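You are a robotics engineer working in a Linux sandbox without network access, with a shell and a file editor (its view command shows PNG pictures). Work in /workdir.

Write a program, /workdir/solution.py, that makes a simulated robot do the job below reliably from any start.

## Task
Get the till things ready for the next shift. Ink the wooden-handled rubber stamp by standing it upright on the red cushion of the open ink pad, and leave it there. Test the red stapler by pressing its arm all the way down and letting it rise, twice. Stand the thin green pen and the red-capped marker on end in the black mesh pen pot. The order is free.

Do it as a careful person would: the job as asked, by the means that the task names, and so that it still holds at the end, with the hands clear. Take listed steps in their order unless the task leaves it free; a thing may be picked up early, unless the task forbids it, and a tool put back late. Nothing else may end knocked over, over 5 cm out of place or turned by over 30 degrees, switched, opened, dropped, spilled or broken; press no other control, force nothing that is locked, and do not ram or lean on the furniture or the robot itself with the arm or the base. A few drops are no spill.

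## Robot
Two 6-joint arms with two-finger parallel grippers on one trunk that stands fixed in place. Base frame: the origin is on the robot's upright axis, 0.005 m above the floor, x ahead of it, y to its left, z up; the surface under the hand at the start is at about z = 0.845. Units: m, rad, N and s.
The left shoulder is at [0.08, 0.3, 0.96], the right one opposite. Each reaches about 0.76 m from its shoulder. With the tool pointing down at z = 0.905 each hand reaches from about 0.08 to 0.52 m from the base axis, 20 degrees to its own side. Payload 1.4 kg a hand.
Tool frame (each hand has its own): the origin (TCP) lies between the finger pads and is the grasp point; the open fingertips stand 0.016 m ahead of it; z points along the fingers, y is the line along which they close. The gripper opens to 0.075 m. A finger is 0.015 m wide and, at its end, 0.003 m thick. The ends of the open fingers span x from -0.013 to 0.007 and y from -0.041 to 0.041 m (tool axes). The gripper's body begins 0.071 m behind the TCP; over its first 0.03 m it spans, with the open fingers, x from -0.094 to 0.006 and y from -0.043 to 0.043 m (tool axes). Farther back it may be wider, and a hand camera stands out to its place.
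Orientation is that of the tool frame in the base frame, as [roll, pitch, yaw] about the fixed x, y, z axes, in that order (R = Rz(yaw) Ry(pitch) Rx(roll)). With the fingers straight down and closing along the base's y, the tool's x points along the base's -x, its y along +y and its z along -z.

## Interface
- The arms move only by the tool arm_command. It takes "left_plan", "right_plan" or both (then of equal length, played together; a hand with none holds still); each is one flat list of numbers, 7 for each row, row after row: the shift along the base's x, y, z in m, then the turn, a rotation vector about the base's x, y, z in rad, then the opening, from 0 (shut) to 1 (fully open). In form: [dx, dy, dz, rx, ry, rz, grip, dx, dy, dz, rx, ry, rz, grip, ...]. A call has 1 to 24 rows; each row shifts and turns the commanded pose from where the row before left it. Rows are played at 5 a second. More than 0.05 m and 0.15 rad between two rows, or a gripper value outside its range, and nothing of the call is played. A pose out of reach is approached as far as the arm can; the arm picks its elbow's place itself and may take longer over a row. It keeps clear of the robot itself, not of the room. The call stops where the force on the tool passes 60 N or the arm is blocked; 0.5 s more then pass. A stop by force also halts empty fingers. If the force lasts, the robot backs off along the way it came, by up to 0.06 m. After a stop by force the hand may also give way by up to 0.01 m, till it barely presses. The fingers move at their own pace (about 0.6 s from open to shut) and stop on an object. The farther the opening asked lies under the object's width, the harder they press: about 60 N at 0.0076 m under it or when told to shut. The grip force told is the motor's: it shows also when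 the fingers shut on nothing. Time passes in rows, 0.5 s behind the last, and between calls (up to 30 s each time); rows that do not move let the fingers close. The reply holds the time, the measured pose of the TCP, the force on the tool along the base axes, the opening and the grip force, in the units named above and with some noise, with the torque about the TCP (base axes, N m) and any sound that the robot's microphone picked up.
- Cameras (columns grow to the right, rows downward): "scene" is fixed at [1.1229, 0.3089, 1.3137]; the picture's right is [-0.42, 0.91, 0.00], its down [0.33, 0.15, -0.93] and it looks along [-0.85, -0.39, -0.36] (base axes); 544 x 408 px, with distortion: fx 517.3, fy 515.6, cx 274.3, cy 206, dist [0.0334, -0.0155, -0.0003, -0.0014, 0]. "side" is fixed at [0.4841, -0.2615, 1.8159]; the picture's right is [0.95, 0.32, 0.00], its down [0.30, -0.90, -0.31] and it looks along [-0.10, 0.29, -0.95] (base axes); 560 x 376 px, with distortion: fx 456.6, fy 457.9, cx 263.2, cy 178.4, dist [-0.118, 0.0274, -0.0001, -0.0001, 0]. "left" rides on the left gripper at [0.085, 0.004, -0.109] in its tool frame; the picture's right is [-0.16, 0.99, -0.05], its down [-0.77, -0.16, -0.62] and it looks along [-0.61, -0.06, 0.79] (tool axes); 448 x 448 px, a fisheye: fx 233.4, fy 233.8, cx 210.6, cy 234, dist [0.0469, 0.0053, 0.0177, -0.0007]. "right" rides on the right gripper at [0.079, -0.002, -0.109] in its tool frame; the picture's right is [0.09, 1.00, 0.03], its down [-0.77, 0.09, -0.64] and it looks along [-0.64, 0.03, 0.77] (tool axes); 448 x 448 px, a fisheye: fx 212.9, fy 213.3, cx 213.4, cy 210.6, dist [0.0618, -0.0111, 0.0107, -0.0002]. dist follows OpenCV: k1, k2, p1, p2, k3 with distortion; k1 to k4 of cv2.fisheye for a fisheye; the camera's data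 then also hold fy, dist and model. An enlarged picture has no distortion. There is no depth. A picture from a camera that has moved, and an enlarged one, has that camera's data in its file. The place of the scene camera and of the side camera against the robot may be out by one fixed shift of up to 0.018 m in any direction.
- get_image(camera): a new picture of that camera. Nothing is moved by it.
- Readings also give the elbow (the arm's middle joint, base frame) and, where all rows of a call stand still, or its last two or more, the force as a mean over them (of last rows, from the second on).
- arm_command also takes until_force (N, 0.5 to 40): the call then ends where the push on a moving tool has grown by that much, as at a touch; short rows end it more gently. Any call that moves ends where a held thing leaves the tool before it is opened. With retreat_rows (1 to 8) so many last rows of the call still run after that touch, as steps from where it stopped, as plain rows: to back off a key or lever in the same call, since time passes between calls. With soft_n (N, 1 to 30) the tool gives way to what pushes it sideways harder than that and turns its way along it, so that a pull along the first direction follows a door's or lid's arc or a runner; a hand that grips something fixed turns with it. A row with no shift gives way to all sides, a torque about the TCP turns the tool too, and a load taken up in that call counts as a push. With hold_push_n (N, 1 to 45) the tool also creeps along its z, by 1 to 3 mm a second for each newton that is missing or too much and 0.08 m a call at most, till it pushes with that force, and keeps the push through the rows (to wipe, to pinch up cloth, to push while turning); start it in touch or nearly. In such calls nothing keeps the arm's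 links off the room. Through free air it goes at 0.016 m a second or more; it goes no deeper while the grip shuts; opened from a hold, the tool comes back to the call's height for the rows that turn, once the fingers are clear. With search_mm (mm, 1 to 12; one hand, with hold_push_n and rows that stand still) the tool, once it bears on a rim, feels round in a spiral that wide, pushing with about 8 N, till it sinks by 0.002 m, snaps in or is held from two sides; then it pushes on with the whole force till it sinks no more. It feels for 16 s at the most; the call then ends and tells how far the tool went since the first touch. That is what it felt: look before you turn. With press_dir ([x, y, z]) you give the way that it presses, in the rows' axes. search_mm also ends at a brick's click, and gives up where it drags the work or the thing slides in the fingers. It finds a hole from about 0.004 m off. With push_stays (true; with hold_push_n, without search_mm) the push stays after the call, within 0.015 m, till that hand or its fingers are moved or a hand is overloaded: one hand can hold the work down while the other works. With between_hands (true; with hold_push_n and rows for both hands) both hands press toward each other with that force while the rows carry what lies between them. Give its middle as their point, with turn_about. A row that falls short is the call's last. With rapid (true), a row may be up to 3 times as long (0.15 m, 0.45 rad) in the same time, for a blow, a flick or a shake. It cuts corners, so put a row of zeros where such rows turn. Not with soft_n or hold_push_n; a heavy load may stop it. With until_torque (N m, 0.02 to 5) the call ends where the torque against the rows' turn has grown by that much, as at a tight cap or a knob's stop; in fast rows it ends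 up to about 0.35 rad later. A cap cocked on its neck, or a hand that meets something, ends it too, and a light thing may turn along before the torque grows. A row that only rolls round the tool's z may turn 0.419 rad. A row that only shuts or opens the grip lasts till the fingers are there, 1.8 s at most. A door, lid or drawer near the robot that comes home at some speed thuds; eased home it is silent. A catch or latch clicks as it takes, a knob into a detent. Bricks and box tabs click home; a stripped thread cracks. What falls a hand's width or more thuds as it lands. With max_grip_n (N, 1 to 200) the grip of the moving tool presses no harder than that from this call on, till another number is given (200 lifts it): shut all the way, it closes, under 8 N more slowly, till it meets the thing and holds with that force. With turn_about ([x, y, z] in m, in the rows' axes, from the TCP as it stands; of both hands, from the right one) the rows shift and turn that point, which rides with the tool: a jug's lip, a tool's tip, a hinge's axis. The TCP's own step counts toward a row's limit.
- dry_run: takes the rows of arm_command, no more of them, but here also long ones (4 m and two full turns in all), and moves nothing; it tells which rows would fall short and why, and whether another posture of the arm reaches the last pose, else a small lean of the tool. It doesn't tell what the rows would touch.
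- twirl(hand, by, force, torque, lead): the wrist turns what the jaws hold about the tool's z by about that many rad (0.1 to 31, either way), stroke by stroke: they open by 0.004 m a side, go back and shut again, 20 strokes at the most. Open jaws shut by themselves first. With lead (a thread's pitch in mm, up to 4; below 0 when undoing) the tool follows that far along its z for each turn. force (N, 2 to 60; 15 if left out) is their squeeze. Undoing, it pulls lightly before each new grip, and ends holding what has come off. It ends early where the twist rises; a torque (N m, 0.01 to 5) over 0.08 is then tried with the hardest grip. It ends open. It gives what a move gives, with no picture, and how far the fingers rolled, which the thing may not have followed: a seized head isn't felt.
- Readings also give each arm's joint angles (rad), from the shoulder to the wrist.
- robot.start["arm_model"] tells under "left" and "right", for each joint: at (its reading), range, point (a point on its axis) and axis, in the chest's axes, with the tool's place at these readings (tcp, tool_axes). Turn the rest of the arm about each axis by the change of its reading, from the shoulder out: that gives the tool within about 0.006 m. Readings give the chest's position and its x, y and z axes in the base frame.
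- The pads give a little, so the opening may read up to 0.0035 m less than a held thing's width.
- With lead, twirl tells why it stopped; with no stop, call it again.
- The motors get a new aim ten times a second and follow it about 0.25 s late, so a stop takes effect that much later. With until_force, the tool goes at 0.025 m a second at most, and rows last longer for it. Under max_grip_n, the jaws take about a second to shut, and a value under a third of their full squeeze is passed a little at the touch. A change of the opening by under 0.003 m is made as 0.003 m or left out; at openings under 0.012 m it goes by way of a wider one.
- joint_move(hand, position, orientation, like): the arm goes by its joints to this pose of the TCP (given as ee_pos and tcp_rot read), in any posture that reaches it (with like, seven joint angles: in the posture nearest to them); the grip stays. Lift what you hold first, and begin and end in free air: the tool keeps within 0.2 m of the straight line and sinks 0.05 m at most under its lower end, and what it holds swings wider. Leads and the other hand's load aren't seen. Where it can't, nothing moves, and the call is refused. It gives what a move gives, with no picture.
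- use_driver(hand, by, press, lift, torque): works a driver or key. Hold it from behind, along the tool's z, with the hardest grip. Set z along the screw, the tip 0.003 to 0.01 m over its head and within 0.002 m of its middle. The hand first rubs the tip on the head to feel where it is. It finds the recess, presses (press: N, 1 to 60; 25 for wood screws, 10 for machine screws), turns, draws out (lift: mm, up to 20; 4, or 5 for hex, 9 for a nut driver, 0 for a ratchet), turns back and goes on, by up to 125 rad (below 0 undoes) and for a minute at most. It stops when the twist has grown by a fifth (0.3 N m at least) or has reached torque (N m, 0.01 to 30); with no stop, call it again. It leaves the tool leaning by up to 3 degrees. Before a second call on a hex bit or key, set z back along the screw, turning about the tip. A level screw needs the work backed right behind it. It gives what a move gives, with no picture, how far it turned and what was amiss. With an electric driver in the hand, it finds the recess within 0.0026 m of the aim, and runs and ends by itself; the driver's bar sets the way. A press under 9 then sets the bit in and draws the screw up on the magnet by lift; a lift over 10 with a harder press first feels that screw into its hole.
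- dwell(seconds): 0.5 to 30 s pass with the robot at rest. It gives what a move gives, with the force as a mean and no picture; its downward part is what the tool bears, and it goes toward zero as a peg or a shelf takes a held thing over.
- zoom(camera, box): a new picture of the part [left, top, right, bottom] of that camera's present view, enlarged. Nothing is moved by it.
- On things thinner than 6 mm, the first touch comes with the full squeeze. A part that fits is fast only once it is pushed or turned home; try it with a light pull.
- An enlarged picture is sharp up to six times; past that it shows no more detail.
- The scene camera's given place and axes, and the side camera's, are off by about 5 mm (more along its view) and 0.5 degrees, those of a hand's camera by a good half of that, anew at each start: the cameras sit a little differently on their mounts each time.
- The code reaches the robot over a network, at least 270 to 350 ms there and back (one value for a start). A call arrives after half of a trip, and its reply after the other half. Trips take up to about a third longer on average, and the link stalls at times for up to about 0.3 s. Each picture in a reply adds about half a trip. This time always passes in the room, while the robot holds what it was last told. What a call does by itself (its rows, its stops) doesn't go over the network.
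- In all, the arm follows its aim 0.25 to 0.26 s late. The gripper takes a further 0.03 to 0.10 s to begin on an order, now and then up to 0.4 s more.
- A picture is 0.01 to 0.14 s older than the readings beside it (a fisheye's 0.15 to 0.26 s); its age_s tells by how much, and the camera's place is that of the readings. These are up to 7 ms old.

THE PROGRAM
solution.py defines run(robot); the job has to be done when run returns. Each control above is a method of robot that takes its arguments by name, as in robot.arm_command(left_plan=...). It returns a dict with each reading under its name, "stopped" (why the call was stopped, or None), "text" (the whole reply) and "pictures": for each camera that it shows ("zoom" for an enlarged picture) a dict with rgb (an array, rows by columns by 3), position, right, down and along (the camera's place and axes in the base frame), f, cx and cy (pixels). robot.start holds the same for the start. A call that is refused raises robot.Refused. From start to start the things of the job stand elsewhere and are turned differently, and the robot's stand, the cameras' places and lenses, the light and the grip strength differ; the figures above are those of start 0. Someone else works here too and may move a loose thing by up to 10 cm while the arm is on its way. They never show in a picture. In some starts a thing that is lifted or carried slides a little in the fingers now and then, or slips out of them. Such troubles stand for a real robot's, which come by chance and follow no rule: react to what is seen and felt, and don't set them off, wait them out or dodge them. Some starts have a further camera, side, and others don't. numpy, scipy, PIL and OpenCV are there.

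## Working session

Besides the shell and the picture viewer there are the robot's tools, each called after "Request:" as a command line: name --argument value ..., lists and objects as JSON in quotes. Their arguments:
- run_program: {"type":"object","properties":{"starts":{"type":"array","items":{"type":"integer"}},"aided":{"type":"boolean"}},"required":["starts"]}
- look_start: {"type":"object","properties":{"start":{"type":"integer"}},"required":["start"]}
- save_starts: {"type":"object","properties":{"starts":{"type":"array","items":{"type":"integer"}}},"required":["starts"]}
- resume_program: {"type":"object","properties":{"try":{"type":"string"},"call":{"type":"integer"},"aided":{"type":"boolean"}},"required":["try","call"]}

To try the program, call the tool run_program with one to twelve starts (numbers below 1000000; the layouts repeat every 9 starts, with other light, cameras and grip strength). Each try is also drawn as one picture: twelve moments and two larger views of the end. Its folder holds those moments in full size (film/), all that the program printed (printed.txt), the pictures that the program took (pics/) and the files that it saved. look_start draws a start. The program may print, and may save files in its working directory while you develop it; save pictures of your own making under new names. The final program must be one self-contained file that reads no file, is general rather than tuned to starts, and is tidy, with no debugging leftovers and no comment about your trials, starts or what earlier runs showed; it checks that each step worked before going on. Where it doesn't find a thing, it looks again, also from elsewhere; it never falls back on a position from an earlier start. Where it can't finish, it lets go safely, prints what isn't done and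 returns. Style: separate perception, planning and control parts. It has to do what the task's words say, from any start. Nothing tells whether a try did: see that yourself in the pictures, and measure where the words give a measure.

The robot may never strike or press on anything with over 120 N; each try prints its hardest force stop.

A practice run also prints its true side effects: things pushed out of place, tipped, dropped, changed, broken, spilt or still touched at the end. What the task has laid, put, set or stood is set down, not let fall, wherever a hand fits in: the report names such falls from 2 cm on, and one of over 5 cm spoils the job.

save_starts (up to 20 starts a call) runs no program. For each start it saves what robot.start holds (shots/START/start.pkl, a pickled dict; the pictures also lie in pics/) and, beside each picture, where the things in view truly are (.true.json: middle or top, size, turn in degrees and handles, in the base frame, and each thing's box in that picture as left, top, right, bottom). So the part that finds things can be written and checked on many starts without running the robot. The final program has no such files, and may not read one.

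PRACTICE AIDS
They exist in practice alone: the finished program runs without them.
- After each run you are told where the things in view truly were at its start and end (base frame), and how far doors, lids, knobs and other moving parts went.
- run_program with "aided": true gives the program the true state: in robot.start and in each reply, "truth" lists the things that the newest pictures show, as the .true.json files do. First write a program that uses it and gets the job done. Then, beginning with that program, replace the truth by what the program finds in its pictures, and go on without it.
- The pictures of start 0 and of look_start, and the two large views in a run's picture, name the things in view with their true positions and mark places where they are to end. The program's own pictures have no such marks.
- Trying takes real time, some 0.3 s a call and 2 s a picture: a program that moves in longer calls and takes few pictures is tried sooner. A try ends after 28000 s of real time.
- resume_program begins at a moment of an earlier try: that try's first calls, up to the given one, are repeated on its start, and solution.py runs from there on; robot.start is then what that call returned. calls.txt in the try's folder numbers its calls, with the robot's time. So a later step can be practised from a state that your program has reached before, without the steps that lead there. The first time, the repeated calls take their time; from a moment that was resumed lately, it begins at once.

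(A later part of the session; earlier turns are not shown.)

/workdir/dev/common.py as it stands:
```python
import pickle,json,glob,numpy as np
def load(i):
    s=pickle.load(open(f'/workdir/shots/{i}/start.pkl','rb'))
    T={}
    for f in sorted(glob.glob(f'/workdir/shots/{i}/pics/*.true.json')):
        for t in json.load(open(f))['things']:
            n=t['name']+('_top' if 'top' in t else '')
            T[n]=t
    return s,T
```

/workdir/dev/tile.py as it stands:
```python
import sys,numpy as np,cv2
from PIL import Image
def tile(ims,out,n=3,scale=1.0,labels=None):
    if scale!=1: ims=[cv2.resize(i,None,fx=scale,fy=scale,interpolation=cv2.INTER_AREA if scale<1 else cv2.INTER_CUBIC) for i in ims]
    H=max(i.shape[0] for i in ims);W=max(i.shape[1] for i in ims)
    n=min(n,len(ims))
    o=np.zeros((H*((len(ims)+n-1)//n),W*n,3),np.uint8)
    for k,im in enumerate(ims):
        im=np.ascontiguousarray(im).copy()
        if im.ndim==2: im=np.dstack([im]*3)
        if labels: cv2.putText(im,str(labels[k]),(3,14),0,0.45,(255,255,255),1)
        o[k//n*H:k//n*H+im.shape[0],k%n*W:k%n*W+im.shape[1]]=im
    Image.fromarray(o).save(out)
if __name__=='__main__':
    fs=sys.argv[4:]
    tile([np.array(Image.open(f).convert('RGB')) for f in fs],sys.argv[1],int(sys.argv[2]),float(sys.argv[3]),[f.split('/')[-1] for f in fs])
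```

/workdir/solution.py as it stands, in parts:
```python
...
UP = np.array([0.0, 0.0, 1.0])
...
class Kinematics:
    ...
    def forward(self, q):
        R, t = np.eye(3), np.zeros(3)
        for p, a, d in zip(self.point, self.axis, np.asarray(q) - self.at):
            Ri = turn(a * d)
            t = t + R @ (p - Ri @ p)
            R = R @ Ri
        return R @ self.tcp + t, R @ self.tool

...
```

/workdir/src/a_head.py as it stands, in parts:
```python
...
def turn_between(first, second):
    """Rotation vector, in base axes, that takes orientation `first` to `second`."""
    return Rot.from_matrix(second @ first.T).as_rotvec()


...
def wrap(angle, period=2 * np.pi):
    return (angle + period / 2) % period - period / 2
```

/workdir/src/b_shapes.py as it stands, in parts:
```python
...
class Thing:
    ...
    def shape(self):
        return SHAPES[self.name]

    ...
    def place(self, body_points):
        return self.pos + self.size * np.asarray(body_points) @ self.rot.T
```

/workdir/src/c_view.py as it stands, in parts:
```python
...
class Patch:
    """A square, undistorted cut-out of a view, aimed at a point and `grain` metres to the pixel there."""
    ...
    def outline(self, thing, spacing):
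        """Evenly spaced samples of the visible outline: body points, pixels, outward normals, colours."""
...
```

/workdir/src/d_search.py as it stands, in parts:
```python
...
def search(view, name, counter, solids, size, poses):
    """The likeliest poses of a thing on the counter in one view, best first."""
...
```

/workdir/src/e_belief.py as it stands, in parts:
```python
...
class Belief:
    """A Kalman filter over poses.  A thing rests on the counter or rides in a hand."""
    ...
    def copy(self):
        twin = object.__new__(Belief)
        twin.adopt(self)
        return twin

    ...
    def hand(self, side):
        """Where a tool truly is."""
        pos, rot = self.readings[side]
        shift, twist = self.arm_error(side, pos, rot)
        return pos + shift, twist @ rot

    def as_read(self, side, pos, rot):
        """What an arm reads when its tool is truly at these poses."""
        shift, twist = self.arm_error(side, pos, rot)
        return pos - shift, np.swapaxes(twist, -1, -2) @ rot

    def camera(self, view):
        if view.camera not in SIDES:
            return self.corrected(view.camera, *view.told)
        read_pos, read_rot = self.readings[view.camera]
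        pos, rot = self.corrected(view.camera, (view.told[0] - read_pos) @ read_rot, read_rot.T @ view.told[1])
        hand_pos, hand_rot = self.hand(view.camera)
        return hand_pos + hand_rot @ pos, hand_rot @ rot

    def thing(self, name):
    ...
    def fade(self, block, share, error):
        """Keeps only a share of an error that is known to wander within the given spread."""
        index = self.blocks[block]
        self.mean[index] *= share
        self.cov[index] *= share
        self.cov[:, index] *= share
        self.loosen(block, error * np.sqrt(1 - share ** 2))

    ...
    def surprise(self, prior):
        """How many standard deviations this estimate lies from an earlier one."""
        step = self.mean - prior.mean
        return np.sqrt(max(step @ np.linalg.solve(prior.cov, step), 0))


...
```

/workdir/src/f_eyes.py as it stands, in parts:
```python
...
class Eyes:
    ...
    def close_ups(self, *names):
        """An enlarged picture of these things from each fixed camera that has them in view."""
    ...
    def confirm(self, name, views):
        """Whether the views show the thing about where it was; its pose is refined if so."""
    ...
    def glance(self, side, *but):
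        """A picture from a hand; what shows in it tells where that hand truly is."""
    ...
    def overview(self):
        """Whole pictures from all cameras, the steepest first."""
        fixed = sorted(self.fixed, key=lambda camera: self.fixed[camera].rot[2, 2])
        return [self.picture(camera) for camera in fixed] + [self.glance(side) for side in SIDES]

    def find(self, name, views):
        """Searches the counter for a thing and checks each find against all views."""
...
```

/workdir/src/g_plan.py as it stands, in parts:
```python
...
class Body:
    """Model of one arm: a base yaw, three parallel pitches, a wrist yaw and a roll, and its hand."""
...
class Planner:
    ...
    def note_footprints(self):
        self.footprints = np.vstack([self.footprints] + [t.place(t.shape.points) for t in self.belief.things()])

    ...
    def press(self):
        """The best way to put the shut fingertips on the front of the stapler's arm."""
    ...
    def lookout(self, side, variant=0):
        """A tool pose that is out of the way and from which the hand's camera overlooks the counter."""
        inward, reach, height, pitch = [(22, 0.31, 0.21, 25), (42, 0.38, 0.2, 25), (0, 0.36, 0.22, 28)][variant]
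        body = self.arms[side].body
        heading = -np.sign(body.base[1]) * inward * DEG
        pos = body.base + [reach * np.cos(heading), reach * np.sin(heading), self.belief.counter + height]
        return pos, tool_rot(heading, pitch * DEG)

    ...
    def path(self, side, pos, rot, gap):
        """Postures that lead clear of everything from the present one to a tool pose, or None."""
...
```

```bash
cd /workdir && cat src/g_plan.py; cat dev/lib.py dev/base.py
```

```text
# ======================================================================================================
# Planning: the arm and the room
# ======================================================================================================

FULL_GAP, FINGERTIP = 0.075, 0.016
FINGER = np.array([(1, 2, 12, 4), (-6, 2, 4, 5), (0, 3, -6, 6), (-16, 3, -8, 6), (-1, 6, -24, 8), (-30, 5, -28, 8),
                   (-5, 11, -52, 13), (-55, 8, -50, 12), (-80, 8, -56, 12)]) / 1000
PALM = np.array([(x, y, -84, 18) for x in (-10, -44, -78) for y in (-34, 0, 34)]) / 1000
WRIST = np.array([(-44, 0, -120, 34), (-44, 0, -166, 42)]) / 1000


def tool_rot(heading, pitch):
    """The tool pointing down, then swung outward by `pitch` and turned to `heading`."""
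    return turn(heading * UP) @ turn([0, -pitch, 0]) @ np.diag([-1.0, 1.0, -1.0])


class Body:
    """Model of one arm: a base yaw, three parallel pitches, a wrist yaw and a roll, and its hand."""

    def __init__(self, start, side):
        model = start["arm_model"][side]
        chest, axes = np.array(start["chest position"]), np.array(start["chest axes"])
        self.real = [i for i, axis in enumerate(model["axis"]) if np.linalg.norm(axis) > 0.5]
        self.at, self.range = np.array(model["at"])[self.real], np.array(model["range"])[self.real]
        self.point = p = np.array(model["point"])[self.real] @ axes + chest
        self.axis = a = unit(np.array(model["axis"])[self.real] @ axes)
        self.tcp = np.array(model["tcp"]) @ axes + chest
        self.tool = Rot.from_matrix((np.array(model["tool_axes"]) @ axes).T).as_matrix()
        wrist = p[5] + a[5] * ((p[4] - p[5]) @ a[5])
        self.wrist_in_tool = self.tool.T @ (wrist - self.tcp)
        self.base = p[0] * FLAT
        self.shoulder = np.linalg.norm((p[1] - p[0])[:2]), p[1][2]
        self.lengths = [np.linalg.norm(b - c) for b, c in ((p[2], p[1]), (p[3], p[2]), (wrist, p[3]))]
        sway_axis = np.cross(wrist - p[3], np.cross(UP, wrist - self.base))
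        self.sign = np.sign([a[0][2], 1, 1, 1, a[4] @ sway_axis, a[5] @ self.tool[:, 2]])
        self.offset = self.at - self.sign * self.angles(self.tcp, self.tool)[0]
        lens = start["pictures"][side]
        self.camera = self.tool.T @ (lens["position"] - 0.011 * np.array(lens["along"]) - self.tcp)

    def angles(self, pos, rot):
        """Geometric joint angles for tool poses, and how far the arm is from its full stretch."""
        wrist = pos + rot @ self.wrist_in_tool - self.base
        yaw = np.arctan2(wrist[..., 1], wrist[..., 0])
        c, s = np.cos(yaw)[..., None], np.sin(yaw)[..., None]
        out, left = c * rot[..., 0, :] + s * rot[..., 1, :], c * rot[..., 1, :] - s * rot[..., 0, :]
        pitch = np.arctan2(out[..., 2], -rot[..., 2, 2])
        sway, roll = np.arcsin(np.clip(left[..., 2], -1, 1)), np.arctan2(left[..., 0], left[..., 1])
        upper, fore, neck = self.lengths
        r = np.hypot(wrist[..., 0], wrist[..., 1]) - neck * np.sin(pitch) - self.shoulder[0]
        z = wrist[..., 2] + neck * np.cos(pitch) - self.shoulder[1]
        span = np.hypot(r, z)
        bend = np.arccos(np.clip((span ** 2 - upper ** 2 - fore ** 2) / (2 * upper * fore), -1, 1))
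        lean = np.arctan2(r, z) - np.arctan2(fore * np.sin(bend), upper + fore * np.cos(bend))
        return np.stack([yaw, lean, bend, -pitch - lean - bend, sway, roll], -1), upper + fore - span

    def inverse(self, pos, rot):
        """Joint readings for tool poses, and their margin (about rad) to the nearest limit."""
        angles, slack = self.angles(pos, rot)
        joints = self.offset + self.sign * angles
        margin = np.minimum(joints - self.range[:, 0], self.range[:, 1] - joints)
        return joints, np.minimum(margin.min(-1), 12 * slack)

    def chain(self, joints):
        """The rigid motion (turn, shift) of each link from the model's posture."""
        rot, shift, motions = np.eye(3), np.zeros(3), []
        for point, axis, angle in zip(self.point, self.axis, np.moveaxis(joints - self.at, -1, 0)):
            step = turn(np.multiply.outer(angle, axis))
            shift = shift + (rot @ (point - step @ point)[..., None])[..., 0]
            rot = rot @ step
            motions.append((rot, shift))
        return motions

    def forward(self, joints):
        rot, shift = self.chain(joints)[-1]
        return rot @ self.tcp + shift, rot @ self.tool

    def wrist_axes(self, pos, rot):
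        pitch = unit(np.cross(UP, pos + rot @ self.wrist_in_tool - self.base))
        return np.stack([pitch, unit(np.cross(pitch, rot[..., 2])), rot[..., 2]], -1)

    def pieces(self, gap):
        """The hand as groups of balls (x, y, z, radius) in the tool frame: fingers, palm, wrist, camera."""
        finger = FINGER + [0, gap / 2, 0, 0]
        stalk = np.linspace([-0.01, 0, -0.12, 0.008], [*self.camera, 0.008], 6)
        return [finger, finger * [1, -1, 1, 1], PALM, WRIST, np.vstack([stalk, [*self.camera, 0.017]])]

    def links(self, joints):
        """Upper arm, forearm and wrist as pairs of balls in the base frame."""
        places = [rot @ point + shift for (rot, shift), point in zip(self.chain(joints), self.point)]
        return [np.array([[*places[k], 0.05], [*places[k + 1], 0.05]]) for k in (1, 2, 3)]


def thing_balls(thing):
    """A thing that is carried, as balls in the base frame."""
    if thing.name == "stamp":
        balls = [(x, y, 0.009, 0.01) for x in (-0.022, 0, 0.022) for y in (-0.007, 0.007)] + [(0, 0, 0.035, 0.01)]
    else:
        half, radius = thing.shape.points[:, 0].max(), thing.shape.rest
        balls = [(x, 0, 0, radius) for x in np.linspace(radius - half, half - radius, 12)]
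    balls = np.array(balls)
    return np.column_stack([thing.place(balls[:, :3]), balls[:, 3] * thing.size])


def outside(corners, points):
    """How far points lie outside the convex hull of `corners`, seen from above."""
    hull = cv2.convexHull(np.float32(corners)[:, :2].copy())[:, 0]
    normals = unit((np.roll(hull, -1, axis=0) - hull)[:, ::-1] * [1, -1])
    return (points[..., :2] @ normals.T - (hull * normals).sum(1)).max(-1)


class Room:
    """What an arm has to keep clear of."""

    def __init__(self, counter, things, seen_area, other_hand):
        self.counter, self.things, self.seen_area, self.other_hand = counter, things, seen_area, other_hand

    def to_things(self, points):
        """Distance from points to the nearest thing; the pot counts as a tube."""
        nearest = np.full(points.shape[:-1], 1.0)
        for thing in self.things:
            local = (points - thing.pos) @ thing.rot / thing.size
            for middle, half, corner in thing.shape.bulk:
                beyond = np.abs(local - middle) - half + [corner, corner, 0]
                level = (np.linalg.norm(np.maximum(beyond[..., :2], 0), axis=-1)
                         + np.minimum(beyond[..., :2].max(-1), 0) - corner)
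                level = np.abs(level + 0.0015) - 0.0015 if thing.name == "pot" else level
                distance = (np.hypot(np.maximum(level, 0), np.maximum(beyond[..., 2], 0))
                            + np.minimum(np.maximum(level, beyond[..., 2]), 0))
                nearest = np.minimum(nearest, distance * thing.size)
        for *middle, radius in self.other_hand:
            nearest = np.minimum(nearest, np.linalg.norm(points - middle, axis=-1) - radius)
        return nearest

    def clearances(self, pos, rot, balls):
        """For balls fixed to the tool: room to the things, room to the counter, and depth in unknown ground."""
        points = pos[:, None] + balls[:, :3] @ np.swapaxes(rot, -1, -2)
        height = points[..., 2] - balls[:, 3] - self.counter
        unknown = np.minimum(outside(self.seen_area, points) + balls[:, 3] - 0.04, 0.11 - height)
        return self.to_things(points) - balls[:, 3], height, np.maximum(unknown, 0)


def shortfall(have, wanted):
    return np.maximum(1 - have / wanted, 0) ** 2


# ======================================================================================================
# Planning: grasps, placements and paths
# ======================================================================================================

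HOVER = 0.04                    # height of the tool over a grasp, before and after it
KNOB_HEIGHT = 0.06
STAPLER_PRESS = np.array([-0.048, 0, 0.056])
STAPLER_TRAVEL = 0.0165


@dataclass
class Grasp:
    """A tool pose in a thing's frame."""
    pos: np.ndarray
    rot: np.ndarray
    gap: float = FULL_GAP
    cost: float = 0.0

    def on(self, where):
        """The tool's pose for one pose of the thing, or for many."""
        return where.pos + where.rot @ self.pos, where.rot @ self.rot


@dataclass
class Places:
    """Poses to set a thing down in, each with the way up from it and a cost."""
    pos: np.ndarray
    rot: np.ndarray
    lift: np.ndarray
    cost: np.ndarray

    def __getitem__(self, index):
        return Places(self.pos[index], self.rot[index], self.lift[index], self.cost[index])

    @staticmethod
    def of(rows):
        return Places(*map(np.array, zip(*rows)))


@dataclass
class Plan:
    cost: float
    side: str
    grasp: Grasp
    stopover: Places = None     # where to lay the thing down for a better grasp; None: straight to its goal


def is_lying(thing):
    return thing.name != "stamp" or thing.rot[2, 2] < 0.6


def lying_grasps(thing, to_stand):
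    """Grasps across a lying thing: near an end to stand it up, else near its middle."""
    if thing.name == "stamp":
        holds = [(KNOB_HEIGHT * UP * thing.size, -UP)]
        depth, gap = 0.003, 0.06
    else:
        half, radius = thing.shape.points[:, 0].max() * thing.size, thing.shape.rest * thing.size
        offsets = [half - 0.027] if to_stand else [0.005, 0.035]
        holds = [(-offset * down, down) for offset in offsets for down in (np.eye(3)[0], -np.eye(3)[0])]
        depth, gap = FINGERTIP - radius - 0.001, 2 * radius + 0.024
    grasps = []
    for (point, down), way, tilt, bank in itertools.product(holds, (1, -1), range(-35, 31, 5), (0, -8, 8)):
        ahead = way * unit(thing.rot @ down * FLAT)
        rot = turn(bank * DEG * ahead) @ np.stack([ahead, np.cross(-UP, ahead), -UP], 1) @ turn([0, tilt * DEG, 0])
        rot = thing.rot.T @ rot
        tip = point - thing.rot.T @ UP * (FINGERTIP - 0.004 - depth)
        grasps.append(Grasp(tip - rot @ FINGER[0, :3] * 1.0 + rot[:, 1] * FINGER[0, 1], rot, gap,
                            0.05 * abs(bank) + 0.25 * (tilt / 30) ** 2))
    return grasps


def standing_grasps(stamp):
    """Grasps across the knob of the standing stamp."""
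    grasps = []
    for heading, pitch, roll in itertools.product(range(0, 360, 10), range(10, 76, 5), (0, -20, 20)):
        rot = tool_rot(heading * DEG, pitch * DEG) @ turn(roll * DEG * UP)
        grasps.append(Grasp(KNOB_HEIGHT * stamp.size * UP - rot @ [-0.004, 0, 0], rot, FULL_GAP, 0.04 * abs(roll)))
    return grasps


def cushion_places(pad):
    return Places.of((pad.place([0, 0, 0.014]), turn((pad.yaw + half + off * DEG) * UP), 0.022 * UP, 0.06 * abs(off))
                     for half in (0, np.pi) for off in (0, -6, 6, -12, 12))


def pot_places(pen, pot, down, room):
    """Poses of a pen in the pot with its end `down` (1 or -1 along its x) on the floor."""
    half, radius = pen.shape.points[:, 0].max() * pen.size, pen.shape.rest * pen.size
    steps = np.arange(-0.027, 0.028, 0.003)
    feet = pot.pos + [(x, y, POT_FLOOR) for x in steps for y in steps if np.hypot(x, y) < 0.029]
    rows = []
    for lean, bearing in [(0, 0)] + list(itertools.product((7, 14, 20), range(0, 360, 45))):
        axis = turn(bearing * DEG * UP) @ turn([0, lean * DEG, 0]) @ UP
        free = room.to_things(feet[:, None] + np.linspace(0.005, 0.13, 14)[:, None] * axis).min(1) - radius
        foot, cost = feet[free.argmax()], 0.02 * lean + 2.5 * shortfall(free.max(), 0.022)
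        rows += [(foot + (half + short) * axis, turn(spin * DEG * axis) @ frame_along(-down * axis),
                  axis * (POT_RIM * pot.size + 0.018 - short) / axis[2], cost + 120 * short)
                 for spin in range(0, 360, 12) for short in (0, 0.01)]
    return Places.of(rows)


class Planner:
    def __init__(self, belief, arms):
        self.belief, self.arms = belief, arms
        self.footprints = np.zeros((0, 3))      # where things were seen to rest: that much is surely counter
        self.random = np.random.default_rng(0)

    def note_footprints(self):
        self.footprints = np.vstack([self.footprints] + [t.place(t.shape.points) for t in self.belief.things()])

    def room(self, side, *but):
        other = self.arms[SIDES[side == "left"]]
        pos, rot = self.belief.hand(other.side)
        balls = [(*(pos + rot @ point), radius) for *point, radius in
                 [(-0.02, 0, -0.04, 0.07), (-0.044, 0, -0.14, 0.08), (*other.body.camera, 0.03)]]
        seen = np.vstack([self.footprints, *(0.7 * arm.body.base for arm in self.arms.values()), [0.3, 0, 0]])
        return Room(self.belief.counter, self.belief.things(*but), seen, balls)

    def joints(self, side, pos, rot):
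        return self.arms[side].body.inverse(*self.belief.as_read(side, pos, rot))

    def pose_costs(self, side, pos, rot, lift, gap, room):
        """Cost of working at each of many tool poses and of coming straight down to it; inf if impossible."""
        costs = np.full(len(pos), np.inf)
        able = np.flatnonzero(self.arms[side].body.inverse(pos, rot)[1] > -0.25)
        if not len(able):
            return costs
        lift = np.broadcast_to(lift, pos.shape)
        margin = np.min([self.joints(side, pos[able] + k * lift[able], rot[able])[1] for k in (0, 1)], 0)
        able, margin = able[margin > 0.03], margin[margin > 0.03]
        balls = np.vstack(self.arms[side].body.pieces(gap))
        tips = balls[:, 2] > -0.015
        to_things, height, unknown = room.clearances(pos[able], rot[able], balls)
        free = np.minimum(to_things + 0.008 * tips, np.where(tips, 1, height + 0.004)).min(1)
        costs[able] = np.where(free > 0.009, 2 * shortfall(margin, 0.2) + 4 * shortfall(free, 0.03)
                               + 12 * unknown.max(1), np.inf)
        return costs

    def grasp_costs(self, side, thing, grasps, room):
        pos, rot = map(np.array, zip(*(grasp.on(thing) for grasp in grasps)))
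        return self.pose_costs(side, pos, rot, HOVER * UP, grasps[0].gap, room) + [grasp.cost for grasp in grasps]

    def place_costs(self, side, grasp, places, room):
        return self.pose_costs(side, *grasp.on(places), places.lift, grasp.gap, room) + places.cost

    def goals(self, thing, room):
        """A function that gives the poses in which the thing may end when held by a certain grasp."""
        if thing.name == "stamp":
            places = cushion_places(self.belief.thing("pad"))
            return lambda grasp: places
        ends = {down: pot_places(thing, self.belief.thing("pot"), down, room) for down in (1, -1)}
        return lambda grasp: ends[-1 if (grasp.pos + 0.01 * grasp.rot[:, 2])[0] > 0 else 1]

    def stopovers(self, thing, room):
        """Free places on the counter for a thing, resting as it does now."""
        low, high = self.footprints.min(0), self.footprints.max(0)
        lying = is_lying(thing)
        rot = turn([np.pi / 2, 0, 0]) if thing.name == "stamp" and lying else np.eye(3)
        rot = rot if (rot.T @ UP) @ (thing.rot.T @ UP) > 0 else rot @ turn(np.pi * UP)
        height = room.counter + (0.016 if thing.name == "stamp" and lying else thing.shape.rest * thing.size)
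        grid = np.array([(x, y, height) for x in np.arange(low[0], high[0], 0.02) for y in np.arange(low[1], high[1], 0.02)])
        grid = grid[outside(self.footprints, grid) < 0]
        rots = turn(np.arange(0, 360, 15)[:, None] * DEG * UP) @ rot
        pos, rots = np.repeat(grid, len(rots), 0), np.tile(rots, (len(grid), 1, 1))
        balls = thing_balls(replace(thing, pos=np.zeros(3), rot=np.eye(3)))
        points = pos[:, None] + balls[:, :3] @ np.swapaxes(rots, 1, 2)
        free = (room.to_things(points) - balls[:, 3]).min(1)
        cost = 2 * np.linalg.norm(pos - thing.pos, axis=1) + shortfall(free, 0.04)
        good = (free > 0.018) & (outside(self.footprints, points).max(1) < 0.025)
        return Places(pos, rots, np.tile(0.025 * UP, (len(pos), 1)), cost)[good]

    def fetch(self, name):
        """The best way to pick a thing up: for its goal at once, or for a stopover from which that is easier."""
        thing, plans = self.belief.thing(name), []
        rooms = {side: self.room(side, name) for side in SIDES}
        grasps = lying_grasps(thing, True) if is_lying(thing) else standing_grasps(thing)
        goals = {side: self.goals(thing, rooms[side]) for side in SIDES}

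        def to_goal(side, grasp):
            return self.place_costs(side, grasp, goals[side](grasp), rooms[side]).min()

        for side in SIDES:
            plans += [Plan(cost + to_goal(side, grasp), side, grasp) for grasp, cost
                      in zip(grasps, self.grasp_costs(side, thing, grasps, rooms[side])) if cost < np.inf]
        detour = 1.5
        if min((plan.cost for plan in plans), default=np.inf) > detour:
            spots = self.stopovers(thing, rooms["right"])
            onward = np.full(len(spots.cost), np.inf)
            for side, grasp in itertools.product(SIDES, grasps):
                rest = grasp.cost + to_goal(side, grasp) if grasp.cost < 0.35 else np.inf
                if rest < np.inf:
                    again = self.pose_costs(side, *grasp.on(spots), HOVER * UP, grasp.gap, rooms[side])
                    onward = np.minimum(onward, rest + again)
            best = np.argsort(onward + spots.cost)[:400]
            spots = replace(spots[best], cost=(onward + spots.cost)[best])
            grasps = lying_grasps(thing, False) if is_lying(thing) else grasps
            for side in SIDES:
                for grasp, cost in zip(grasps, self.grasp_costs(side, thing, grasps, rooms[side])):
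                    if cost < np.inf and len(best):
                        costs = self.place_costs(side, grasp, spots, rooms[side])
                        plans.append(Plan(detour + cost + costs.min(), side, grasp, spots[costs.argmin()]))
        return min((plan for plan in plans if plan.cost < np.inf), key=lambda plan: plan.cost, default=None)

    def placement(self, side, name, grasp):
        """The best final pose for a thing as it now sits in the hand."""
        room = self.room(side, name)
        places = self.goals(self.belief.thing(name), room)(grasp)
        swing = Rot.from_matrix(grasp.on(places)[1] @ self.belief.hand(side)[1].T).magnitude()
        costs = self.place_costs(side, grasp, places, room) + 0.3 * np.minimum(swing, 0.5)
        return places[costs.argmin()] if costs.min() < np.inf else None

    def press(self):
        """The best way to put the shut fingertips on the front of the stapler's arm."""
        stapler, plans = self.belief.thing("stapler"), []
        for side in SIDES:
            body, grasps = self.arms[side].body, []
            out = stapler.place(STAPLER_PRESS) - body.base
            for pitch, roll in itertools.product(range(0, 41, 4), range(-90, 91, 15)):
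                rot = tool_rot(np.arctan2(out[1], out[0]), pitch * DEG) @ turn(roll * DEG * UP)
                rot = stapler.rot.T @ rot
                cost = ((pitch - 10) / 20) ** 2 + 0.3 * (roll / 90) ** 2
                grasps.append(Grasp(STAPLER_PRESS * stapler.size - rot @ [0.002, 0, FINGERTIP], rot, 0.0, cost))
            pos, rot = map(np.array, zip(*(grasp.on(stapler) for grasp in grasps)))
            costs = self.pose_costs(side, pos - 0.02 * UP, rot, (HOVER + 0.02) * UP, 0.0, self.room(side, "stapler"))
            deep = self.joints(side, pos - 0.06 * UP, rot)[1]
            plans += [Plan(cost + grasp.cost + 2 * shortfall(margin, 0.1), side, grasp)
                      for grasp, cost, margin in zip(grasps, costs, deep) if cost < np.inf]
        return min(plans, key=lambda plan: plan.cost, default=None)

    def lookout(self, side, variant=0):
        """A tool pose that is out of the way and from which the hand's camera overlooks the counter."""
        inward, reach, height, pitch = [(22, 0.31, 0.21, 25), (42, 0.38, 0.2, 25), (0, 0.36, 0.22, 28)][variant]
        body = self.arms[side].body
        heading = -np.sign(body.base[1]) * inward * DEG
        pos = body.base + [reach * np.cos(heading), reach * np.sin(heading), self.belief.counter + height]
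        return pos, tool_rot(heading, pitch * DEG)

    def raised(self, side, joints, height):
        """A posture with the tool that much higher, swung outward only as far as the arm needs."""
        body = self.arms[side].body
        pos, rot = body.forward(joints)
        rots = turn(np.outer(-np.arange(0, 60, 3) * DEG, body.wrist_axes(pos, rot)[:, 0])) @ rot
        options, margin = body.inverse(pos + height * UP, rots)
        return options[np.argmax(margin > 0.04)] if (margin > 0.04).any() else joints

    def path(self, side, pos, rot, gap):
        """Postures that lead clear of everything from the present one to a tool pose, or None."""
        arm = self.arms[side]
        body, held = arm.body, [thing for thing in self.belief.things() if self.belief.holder(thing.name) == side]
        room = self.room(side, *(thing.name for thing in held))
        balls = body.pieces(gap)
        hand_pos, hand_rot = self.belief.hand(side)
        for load in map(thing_balls, held):
            balls.append(np.column_stack([(load[:, :3] - hand_pos) @ hand_rot, load[:, 3]]))
        balls = np.vstack(balls)
        first = body.inverse(*self.belief.readings[side])[0]
        last, margin = self.joints(side, pos, rot)
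        if margin < -0.06:
            return None
        limits = body.range[:, 0] + 0.02, body.range[:, 1] - 0.02
        last = np.clip(last, *limits)

        def rate(vias):
            corners = np.array([first, *vias, last])
            legs = np.linalg.norm(np.diff(corners, axis=0) * [1, 1, 0.8, 0.6, 0.5, 0.3], axis=1)
            postures = np.vstack([np.linspace(a, b, 2 + int(leg / 0.03)) for a, b, leg in zip(corners, corners[1:], legs)])
            to_things, height, unknown = room.clearances(*body.forward(postures), balls)
            free = np.minimum(to_things, height + 0.012).min(1)
            tight = 8 * shortfall(free, 0.035) + 30 * unknown.max(1)
            lack = max(min(0.012, free[0], free[-1]) - 0.002 - free.min(), 0)
            return legs.sum() * (1 + tight.mean()) + 1000 * lack, lack, corners

        options = [rate([self.raised(side, first, a), self.raised(side, last, b)])
                   for a, b in itertools.product((0.02, 0.06, 0.11, 0.17), (0, 0.03, 0.08, 0.14))] + [rate([])]
        best = min(options, key=lambda option: option[0])
        if len(best[2]) > 2 or best[1] > 0:
            for width in np.geomspace(0.3, 0.04, 150):
                vias = best[2][1:-1] if len(best[2]) > 2 else np.linspace(first, last, 4)[1:-1]
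                tried = rate(np.clip(vias + width * self.random.normal(size=vias.shape) * (self.random.random(vias.shape) < 0.4), *limits))
                best = min(best, tried, key=lambda option: option[0])
        TRACE("path", side, best[0], best[1], len(best[2]))
        return best[2] if best[1] < 0.004 else None

import sys,pickle,glob,os,time
os.environ['OMP_NUM_THREADS']='1'; os.environ['OPENBLAS_NUM_THREADS']='1'
from tile import tile
from common import load
for f in sorted(glob.glob('/workdir/src/?_*.py')): exec(compile(open(f).read(),f,'exec'))
cv2.setNumThreads(1)
np.set_printoptions(precision=3,suppress=True,linewidth=200)
NAME={'stamp':'rubber stamp','pad':'ink pad_top','pen':'pen','marker':'marker pen','pot':'pen pot','stapler':'stapler'}
def true_thing(T,name):
    t=T[NAME[name]]; z0=T['pen pot']['foot_top_z'][0]
    c=np.array(t.get('centre',t.get('top')),float); R=turn([0,0,t['yaw']*DEG])
    s={'pen':t['size'][0]/0.141,'marker':t['size'][0]/0.134,'pot':T['pen']['size'][0]/0.141,'stapler':t['size'][0]/0.152}.get(name,1.0)
    c[2]=z0+SHAPES[name].rest*s
    return Thing(name,c,R,s)
def draw(view,th,size=220,col=(0,255,255),extra=None):
    r=th.shape.radius*th.size+0.02
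    pa=Patch(view,th.middle,r,2*r/size); im=np.ascontiguousarray((pa.rgb**0.8*255*(0.5+0.5*pa.clear[...,None])).astype(np.uint8))
    for t,c in [(th,col)]+([(extra,(255,0,255))] if extra else []):
        for q in pa.outline(t,0.004)[1]: cv2.circle(im,tuple(np.rint(q).astype(int).tolist()),1,c,-1)
    return im[:size,:size]
import pickle
class Arm:
    def __init__(self, robot, side):
        self.robot, self.side = robot, side
        self.kin = Kinematics(robot.start, side)
        self.grip = 1.0
        self.take(robot.start)
    def take(self, r):
        s = self.side
        self.last = r
        self.pos = np.array(r[s + "_ee_pos"]); self.rot = Rot.from_euler("xyz", r[s + "_tcp_rot"]).as_matrix()
        self.force = np.array(r[s + "_wrist_force"]); self.gap = r[s + "_finger_gap"]
        self.q = np.array(r[s + "_joint angles"])[self.kin.real]
        return r
    def play(self, rows, **kw):
        for i in range(0, len(rows), 24):
            r = self.take(self.robot.arm_command(**{self.side + "_plan": [float(v) for row in rows[i:i+24] for v in row]}, **kw))
            if r["stopped"]:
                print('stopped', r['stopped']); break
        return r
    def rows(self, poses):
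        out = []; p, R = self.pos, self.rot
        for p2, R2 in poses:
            out.append([*(p2 - p), *Rot.from_matrix(R2 @ R.T).as_rotvec(), self.grip]); p, R = p2, R2
        return out
    def line(self, pos, rot=None, step=0.03, **kw):
        rot = self.rot if rot is None else rot
        d = np.array(pos) - self.pos; w = Rot.from_matrix(rot @ self.rot.T).as_rotvec()
        n = max(1, int(np.ceil(max(np.linalg.norm(d) / step, np.linalg.norm(w) / 0.12))))
        return self.play([[*(d / n), *(w / n), self.grip]] * n, **kw)
    def joint(self, pos, rot):
        q1, m = self.kin.inverse(pos, rot); q0, _ = self.kin.inverse(self.pos, self.rot)
        if m < 0: print('unreachable', pos, m); return
        for n in range(1, 80):
            rows = np.array(self.rows([self.kin.forward(q0 + (q1 - q0) * (k + 1) / n) for k in range(n)]))
            if np.linalg.norm(rows[:, :3], axis=1).max() < 0.035 and np.linalg.norm(rows[:, 3:6], axis=1).max() < 0.13: break
        return self.play(rows)
    def setgrip(self, g, **kw):
        self.grip = g
        return self.play([[0] * 6 + [g]], **kw)
    def heading(self, p):
        return np.arctan2(p[1] - self.kin.base[1], p[0] - self.kin.base[0])
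def truth(r):
    return {t['name'] + ('_top' if 'top' in t else ''): t for t in r['truth']}
D = np.radians
np.set_printoptions(precision=4, suppress=True, linewidth=200)
```

View /workdir/start0/pics/000_scene.png

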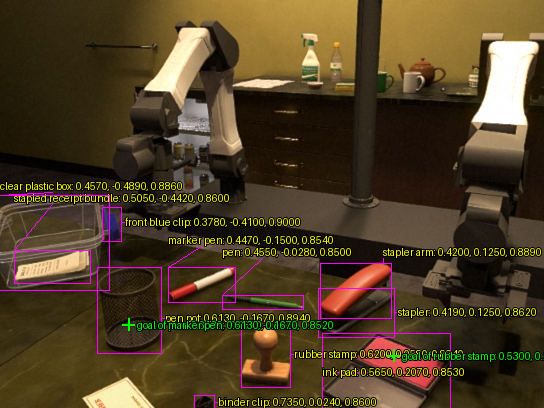

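```bash
cd /workdir && cat dev/e2.py dev/common.py dev/tile.py; cat runs/005_start3/printed.txt | head -40; ls runs/005_start3 runs/005_start3/pics | head -40; cat runs/005_start3/calls.txt | head
```

```text
def proj(pic,P):
    d=np.array(P)-pic['position']; z=d@pic['along']
    return pic['cx']+pic['f']*(d@pic['right'])/z, pic['cy']+pic['f']*(d@pic['down'])/z, pic['f']/z
def zoom(robot,cam,P,size):
    pic=robot.start['pictures'][cam]; u,v,k=proj(pic,P); H,W=pic['rgb'].shape[:2]; h=min(size*k/2,H/2); w=h*W/H
    u=np.clip(u,w,W-w); v=np.clip(v,h,H-h)
    return robot.zoom(camera=cam,box=[int(u-w),int(v-h),int(u+w),int(v+h)])['pictures']['zoom']
def run(robot):
    R=Arm(robot,'right'); L=Arm(robot,'left'); T=truth(robot.start); log=[]
    z0=T['pen pot']['foot_top_z'][0]
    def rec(tag,cam,pic,T):
        log.append(dict(tag=tag,cam=cam,pic=pic,T=dict(T),arms={a.side:(a.pos,a.rot,a.q,a.gap) for a in (L,R)}))
    def snap(a,tag):
        a.take(robot.dwell(seconds=0.5))
        r=robot.get_image(camera=a.side); T.update(truth(r)); rec(tag,a.side,r['pictures'][a.side],T)
    def reach(a,p,pitch,sway=0,roll=0):
        for d in range(pitch,100,2):
            rot=tool_rot(a.heading(p),D(d),D(sway),D(roll))
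            if a.kin.inverse(p,rot)[1]>0.08: return a.joint(p,rot)
        print('no reach',p)
    for a,s in ((L,1),(R,-1)):
        a.line(a.pos+[0,0,0.1]); reach(a,np.array([0.33,0.3*s,1.12]),40)
    for n in ['rubber stamp','pen','marker pen','pen pot','stapler','ink pad']:
        rec(n,'scene',zoom(robot,'scene',T[n]['centre'],0.17),T)
    rec('all','side',zoom(robot,'side',T['marker pen']['centre']+np.array([0.06,0.04,0]),0.33),T)
    rec('all','side',zoom(robot,'side',T['stapler']['centre']+np.array([0.08,0.04,0]),0.33),T)
    C=lambda n:np.array(T[n]['centre'])
    for a,s in ((L,1),(R,-1)):
        reach(a,np.array([0.55,0.08*s,1.14]),62); snap(a,'survey')
        reach(a,np.array([0.60,0.03*s,1.10]),72,0,15*s); snap(a,'survey2')
        reach(a,np.array([0.50,0.06*s,1.06]),45,0,-40*s); snap(a,'survey3')
        reach(a,np.array([0.50,0.06*s,1.06]),45,0,40*s); snap(a,'survey4')
        if a is L:
            reach(a,C('rubber stamp')+[-0.02,0.01,0.085],50); snap(a,'stamp')
            reach(a,np.array(T['ink pad_top']['top'])+[0,0,0.1],55); snap(a,'pad')
            reach(a,np.array([0.45,0.15,1.03]),30)
            reach(a,np.array(T['stapler arm']['handles'][0])+[0,0,0.06],10); snap(a,'stapler')
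        else:
            reach(a,C('pen pot')+[0,0,0.18],70); snap(a,'pot')
            reach(a,np.array([0.45,-0.15,1.03]),30)
            reach(a,C('marker pen')+[0,0,0.06],5); snap(a,'marker')
            reach(a,C('pen')+[0,-0.04,0.09],10,0,90); snap(a,'pen')
            reach(a,C('pen')+[0,-0.04,0.09],10,0,-50); snap(a,'pen2')
        reach(a,np.array([0.45,0.15*s,1.05]),30); snap(a,'back')
        reach(a,np.array([0.55,0.08*s,1.14]),62); snap(a,'survey')
        reach(a,np.array([0.33,0.3*s,1.12]),40)
    pickle.dump((robot.start,log),open('log.pkl','wb'))
import pickle,json,glob,numpy as np
def load(i):
    s=pickle.load(open(f'/workdir/shots/{i}/start.pkl','rb'))
    T={}
    for f in sorted(glob.glob(f'/workdir/shots/{i}/pics/*.true.json')):
        for t in json.load(open(f))['things']:
            n=t['name']+('_top' if 'top' in t else '')
            T[n]=t
    return s,T
import sys,numpy as np,cv2
from PIL import Image
def tile(ims,out,n=3,scale=1.0,labels=None):
    if scale!=1: ims=[cv2.resize(i,None,fx=scale,fy=scale,interpolation=cv2.INTER_AREA if scale<1 else cv2.INTER_CUBIC) for i in ims]
    H=max(i.shape[0] for i in ims);W=max(i.shape[1] for i in ims)
    n=min(n,len(ims))
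    o=np.zeros((H*((len(ims)+n-1)//n),W*n,3),np.uint8)
    for k,im in enumerate(ims):
        im=np.ascontiguousarray(im).copy()
        if im.ndim==2: im=np.dstack([im]*3)
        if labels: cv2.putText(im,str(labels[k]),(3,14),0,0.45,(255,255,255),1)
        o[k//n*H:k//n*H+im.shape[0],k%n*W:k%n*W+im.shape[1]]=im
    Image.fromarray(o).save(out)
if __name__=='__main__':
    fs=sys.argv[4:]
    tile([np.array(Image.open(f).convert('RGB')) for f in fs],sys.argv[1],int(sys.argv[2]),float(sys.argv[3]),[f.split('/')[-1] for f in fs])
runs/005_start3:
calls.txt
film
film.png
log.pkl
pics
printed.txt
solution.py

runs/005_start3/pics:
000_left.json
000_left.png
000_right.json
000_right.png
000_scene.json
000_scene.png
000_side.json
000_side.png
006_zoom.json
006_zoom.png
007_zoom.json
007_zoom.png
008_zoom.json
008_zoom.png
009_zoom.json
009_zoom.png
010_zoom.json
010_zoom.png
011_zoom.json
011_zoom.png
012_zoom.json
012_zoom.png
014_zoom.json
014_zoom.png
018_left.json
018_left.png
021_left.json
021_left.png
025_left.json
025_left.png
1 1.5 s arm_command
2 3.5 s arm_command
3 5.2 s arm_command
4 7.3 s arm_command
5 7.6 s zoom
6 8.1 s zoom
7 8.6 s zoom
8 9.0 s zoom
9 9.6 s zoom
10 10.0 s zoom
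```

```bash
cd /workdir && cat > src/h_arm.py <<'EOF'

# ======================================================================================================
# Control
# ======================================================================================================

ROWS = 24
ROW_SHIFT, ROW_TURN = 0.03, 0.11


class Setback(Exception):
    """A step did not go as planned."""


class Arm:
    """Moves one arm.  The poses that it is given are true ones, as far as the belief knows its errors."""

    def __init__(self, robot, side, body, belief):
        self.robot, self.side, self.body, self.belief = robot, side, body, belief
        self.joints = np.array(robot.start[side + "_joint angles"])[body.real]
        self.read(robot.start)
        self.opening = FULL_GAP

    def read(self, reply):
        side = self.side
        joints = np.array(reply[side + "_joint angles"])[self.body.real]
        self.belief.fade(side + " sag", np.exp(-np.linalg.norm(joints - self.joints) / 1.5), ARM_SAG)
        self.joints, self.gap, self.force = joints, reply[side + "_finger_gap"], np.array(reply[side + "_wrist_force"])
        self.pos, self.rot = np.array(reply[side + "_ee_pos"]), Rot.from_euler("xyz", reply[side + "_tcp_rot"]).as_matrix()
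        self.belief.readings[side] = self.pos, self.rot

    def play(self, steps, **options):
        """Plays rows of shift and turn; tells whether something stopped them."""
        rows = [[*step, self.opening / FULL_GAP] for step in steps]
        for first in range(0, len(rows), ROWS):
            plan = {self.side + "_plan": [float(value) for row in rows[first:first + ROWS] for value in row]}
            reply = self.robot.arm_command(**plan, **options)
            self.read(reply)
            if reply["stopped"]:
                return True
        return False

    def follow(self, postures, pace=1.0):
        """Goes from posture to posture, evenly in all joints."""
        dense = np.vstack([np.linspace(a, b, 200) for a, b in zip(postures, postures[1:])])
        pos, rot = self.body.forward(dense)
        turns = Rot.from_matrix(rot[1:] @ np.swapaxes(rot[:-1], 1, 2)).magnitude()
        run = np.append(0, np.cumsum(np.maximum(np.linalg.norm(np.diff(pos, axis=0), axis=1) / ROW_SHIFT, turns / ROW_TURN)))
        speeds = np.ones(int(run[-1] / pace) + 3)
        speeds[[0, -1]] = 0.35
        stations = np.searchsorted(run, run[-1] * np.cumsum(speeds) / speeds.sum()).clip(0, len(run) - 1)
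        poses = [(self.pos, self.rot), *zip(pos[stations], rot[stations])]
        return self.play([[*(b[0] - a[0]), *turn_between(a[1], b[1])] for a, b in zip(poses, poses[1:])])

    def shift(self, way, twist=np.zeros(3), stride=0.015, **options):
        count = 1 + int(max(np.linalg.norm(way) / stride, np.linalg.norm(twist) / ROW_TURN))
        return self.play([np.append(way, twist) / count] * count, **options)

    def line(self, pos, rot, **options):
        pos, rot = self.belief.as_read(self.side, pos, rot)
        return self.shift(pos - self.pos, turn_between(self.rot, rot), **options)

    def grip(self, opening, **options):
        self.opening = opening
        self.play([np.zeros(6)], **options)
EOF
cat > dev/trace.py <<'EOF'

# ---------------------------------------------------------------- development only
import pickle as _pickle, time as _time
np.set_printoptions(precision=3, suppress=True, linewidth=200)
_NAME = {'stamp': 'rubber stamp', 'pad': 'ink pad_top', 'pen': 'pen', 'marker': 'marker pen', 'pot': 'pen pot', 'stapler': 'stapler'}
class _Dev:
    calls = 0; T = {}; log = []; ims = []; labels = []; robot = None; t = 0; draw = False
def _draw(view, th, size=200, extra=None):
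    r = th.shape.radius * th.size + 0.02
    pa = Patch(view, th.middle, r, 2 * r / size); im = np.ascontiguousarray((pa.rgb.clip(0, 1) ** 0.7 * 255 * (0.5 + 0.5 * pa.clear[..., None])).astype(np.uint8))
    for t, c in ([(extra, (255, 0, 255))] if extra else []) + [(th, (0, 255, 255))]:
        for q in pa.outline(t, 0.005)[1]: cv2.circle(im, tuple(np.rint(q).astype(int).tolist()), 1, c, -1)
    return im[:size, :size]
def _err(th):
    t = _Dev.T.get(_NAME.get(th.name))
    if t is None: return ''
    c = np.array(t.get('centre', t.get('top')))
    m = th.place([0, 0, 0]) if th.name in ('pen', 'marker') else th.place([0, 0, {'stamp': .039, 'pad': .014, 'pot': .0485, 'stapler': .017}[th.name]])
    return f"err {np.round((m - c) * 1000, 1)} yaw {wrap(th.yaw - t['yaw'] * DEG, th.shape.period or 1e-6) / DEG:.1f}"
def TRACE(kind, *a):
    if kind == 'fit':
        view, name, prior, fitted, edges, vote = a
        th = fitted.thing(name)
        text = f"#{view.lens.get('call', 0)} {view.camera[:2]} {name} s{edges.support:.2f} v{edges.seen:.2f} z{fitted.surprise(prior):.1f}"
        print('    fit', text, f"vote {vote:.2f} size {th.size:.3f}", _err(th))
        if _Dev.draw:
            old = view.pos, view.rot; view.pos, view.rot = fitted.camera(view)
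            _Dev.ims.append(_draw(view, th)); _Dev.labels.append(text); view.pos, view.rot = old
    elif kind == 'guess':
        print('   guess', a[0], a[1].pos, f"{a[1].yaw / DEG:.0f} vote {a[2]:.2f}")
    elif kind == 'in pot':
        print('   in pot', a[0], a[1].pos, a[1].rot[:, 0], a[2], _err(a[1]))
        if _Dev.draw:
            for v in a[3]:
                _Dev.ims.append(_draw(v, a[1])); _Dev.labels.append(f"#{v.lens.get('call', 0)} {v.camera[:2]} in pot {a[0]}")
    else:
        print(f'[{_Dev.calls} t{_Dev.t:.0f}]', kind, *(np.round(x, 4) if isinstance(x, (float, np.ndarray)) else x for x in a))
class _Recorder:
    def __init__(self, robot):
        self._robot, self.start, self.Refused = robot, robot.start, robot.Refused
        self._note('start', {}, robot.start)
    def _note(self, name, kw, reply):
        for t in reply.get('truth') or []: _Dev.T[t['name'] + ('_top' if 'top' in t else '')] = t
        for p in (reply.get('pictures') or {}).values(): p['call'] = _Dev.calls
        _Dev.t = reply.get('t', _Dev.t)
        if reply.get('stopped'): print(f'[{_Dev.calls}] stopped:', reply['stopped'])
        if reply.get('sound'): print(f'[{_Dev.calls}] sound:', reply['sound'])
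        slim = dict(reply); slim['pictures'] = {c: {k: v for k, v in p.items() if k != 'rgb'} for c, p in (reply.get('pictures') or {}).items()}
        _Dev.log.append((name, kw, slim))
    def __getattr__(self, name):
        def call(**kw):
            _Dev.calls += 1
            reply = getattr(self._robot, name)(**kw)
            self._note(name, kw, reply)
            return reply
        return call
_run = run
def run(robot):
    t0 = _time.process_time()
    if NO_SIDE: robot.start['pictures'].pop('side', None)
    try: _run(_Recorder(robot))
    finally:
        print('cpu', round(_time.process_time() - t0), 'calls', _Dev.calls, 'robot time', _Dev.t)
        if not _Dev.draw: _pickle.dump(_Dev.log, open('log.pkl', 'wb'))
EOF
cat > build.py <<'EOF'
import sys,glob,re
mode=sys.argv[1]; extra=[a for a in sys.argv[2:] if a.endswith('.py')]
text='\n'.join(open(f).read() for f in sorted(glob.glob('/workdir/src/?_*.py')))
if mode=='final':
    text=re.sub(r'(?m)^\s*TRACE\(.*\n','',text)
else:
    text+=''.join('\n'+open(f).read() for f in extra)+f"\nNO_SIDE = {mode=='noside'}\n"+open('/workdir/dev/trace.py').read()
open('/workdir/solution.py','w').write(text)
compile(text,'solution.py','exec'); print(len(text.splitlines()),'lines')
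EOF
cat > dev/replay.py <<'EOF'
"""replay.py RUN [first last [filter]] [--own]: runs the sources against a recorded try and draws the fits between two calls."""
import sys,pickle,glob,os,re
os.environ['OMP_NUM_THREADS']='1'; os.environ['OPENBLAS_NUM_THREADS']='1'
sys.path.insert(0,'/workdir/dev')
from tile import tile
import numpy as np
from PIL import Image
class End(BaseException): pass
class Fake:
    class Refused(Exception): pass
    def __init__(s,d,last=10**6):
        s.d=d; s.log=pickle.load(open(d+'/log.pkl','rb')); s.i=0; s.last=last; s.start=s.reply(0)
    def reply(s,i):
        r=s.log[i][2]
        for c,p in r['pictures'].items(): p['rgb']=np.array(Image.open(f'{s.d}/pics/{i:03d}_{c}.png').convert('RGB'))
        return r
    def __getattr__(s,name):
        def call(**kw):
            s.i+=1
            if s.i>min(s.last,len(s.log)-1): raise End('end')
            if s.log[s.i][0]!=name or s.log[s.i][1].get('camera')!=kw.get('camera'): raise End(f'diverged at {s.i}: {name} vs {s.log[s.i][0]}')
            return s.reply(s.i)
        return call
def space(d=None,extra=()):
    g={'__name__':'sol'}; sys.modules['sol']=type(sys)('sol')
    if d: exec(compile(open(d+'/solution.py').read(),d+'/solution.py','exec'),g)
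    else:
        g['NO_SIDE']=False; g['run']=None
        for f in sorted(glob.glob('/workdir/src/?_*.py'))+list(extra)+['/workdir/dev/trace.py']: exec(compile(open(f).read(),f,'exec'),g)
    g['cv2'].setNumThreads(1); g['_Dev'].draw=True
    return g
def show(g,first=0,pat='.',out='/workdir/dev/v/r.png'):
    D=g['_Dev']; keep=[k for k,l in enumerate(D.labels) if int(l.split()[0][1:])>=first and re.search(pat,l)]
    if keep:
        import cv2
        ims=[]
        for k in keep[-42:]:
            im=D.ims[k].copy(); cv2.putText(im,D.labels[k],(2,11),0,0.34,(255,255,255),1); ims.append(im)
        tile(ims,out,7 if len(ims)>12 else 4,1.0 if len(ims)>12 else 1.5)
if __name__=='__main__':
    a=[x for x in sys.argv[1:] if not x.startswith('--') and not x.endswith('.py')]
    d=a[0]; first=int(a[1]) if len(a)>1 else 0; last=int(a[2]) if len(a)>2 else 10**6
    g=space(d if '--own' in sys.argv else None,[x for x in sys.argv[1:] if x.endswith('.py')])
    try: g['run'](Fake(d,last))
    except End as e: print(e)
    show(g,first,a[3] if len(a)>3 else '.')
EOF
cat > dev/e3.py <<'EOF'
def run(robot):
    start = robot.start
    bodies = {side: Body(start, side) for side in SIDES}
    belief = Belief(list(start["pictures"]), np.mean([start[s + "_ee_pos"][2] for s in SIDES]) - 0.037, {s: b.wrist_axes for s, b in bodies.items()})
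    arms = {side: Arm(robot, side, bodies[side], belief) for side in SIDES}
    eyes, planner = Eyes(robot, belief, arms), Planner(belief, arms)
    def go(side, pos, rot, gap=FULL_GAP):
        arms[side].follow(planner.path(side, pos, rot, gap))
    for side, arm in arms.items():
        arm.shift(0.08 * UP, stride=0.03)
        go(side, *planner.lookout(side))
    views = eyes.overview()
    for name in JOB_THINGS:
        TRACE('find', name, eyes.find(name, views), round(_time.process_time()))
    planner.note_footprints()
    for name in JOB_THINGS:
        eyes.confirm(name, eyes.close_ups(name))
    plan = planner.press(); arm = arms[plan.side]
    pos, rot = plan.grasp.on(belief.thing("stapler"))
    go(plan.side, pos + HOVER * UP, rot)
    eyes.glance(plan.side)
    pos, rot = plan.grasp.on(belief.thing("stapler"))
    arm.grip(0, max_grip_n=10)
    arm.line(pos + 0.012 * UP, rot)
    def say(tag):
        TRACE(tag, (belief.hand(arm.side)[0] - pos) * 1000, arm.force)
    say('above')
    for k in range(30):
        arm.shift(-0.003 * UP); say(k)
        if abs(arm.force[2]) > 48: break
    eyes.close_ups('stapler'); print(_Dev.T['stapler arm'])
    arm.line(pos + 0.02 * UP, rot); say('up')
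    arm.line(pos + 0.02 * UP, rot); say('up')
    for f in (3, 5, 8):
        TRACE('touch', f, arm.shift(-0.03 * UP, stride=0.004, until_force=f)); say('touch'); print(_Dev.log[-1][2]['text'])
        arm.line(pos + 0.02 * UP, rot); say('up')
    arm.line(pos + 0.002 * UP, rot); say('near')
    for f in (10, 25, 45):
        arm.play([np.zeros(6)] * 8, hold_push_n=f, press_dir=[0, 0, -1]); say('push'); print(_Dev.log[-1][2]['text'][:200])
    eyes.close_ups('stapler'); print(_Dev.T['stapler arm'])
    arm.line(pos + 0.02 * UP, rot); say('up')
    arm.line(pos + 0.04 * UP, rot); say('up')
EOF
python build.py dev dev/e3.py
```

```text
1410 lines
```

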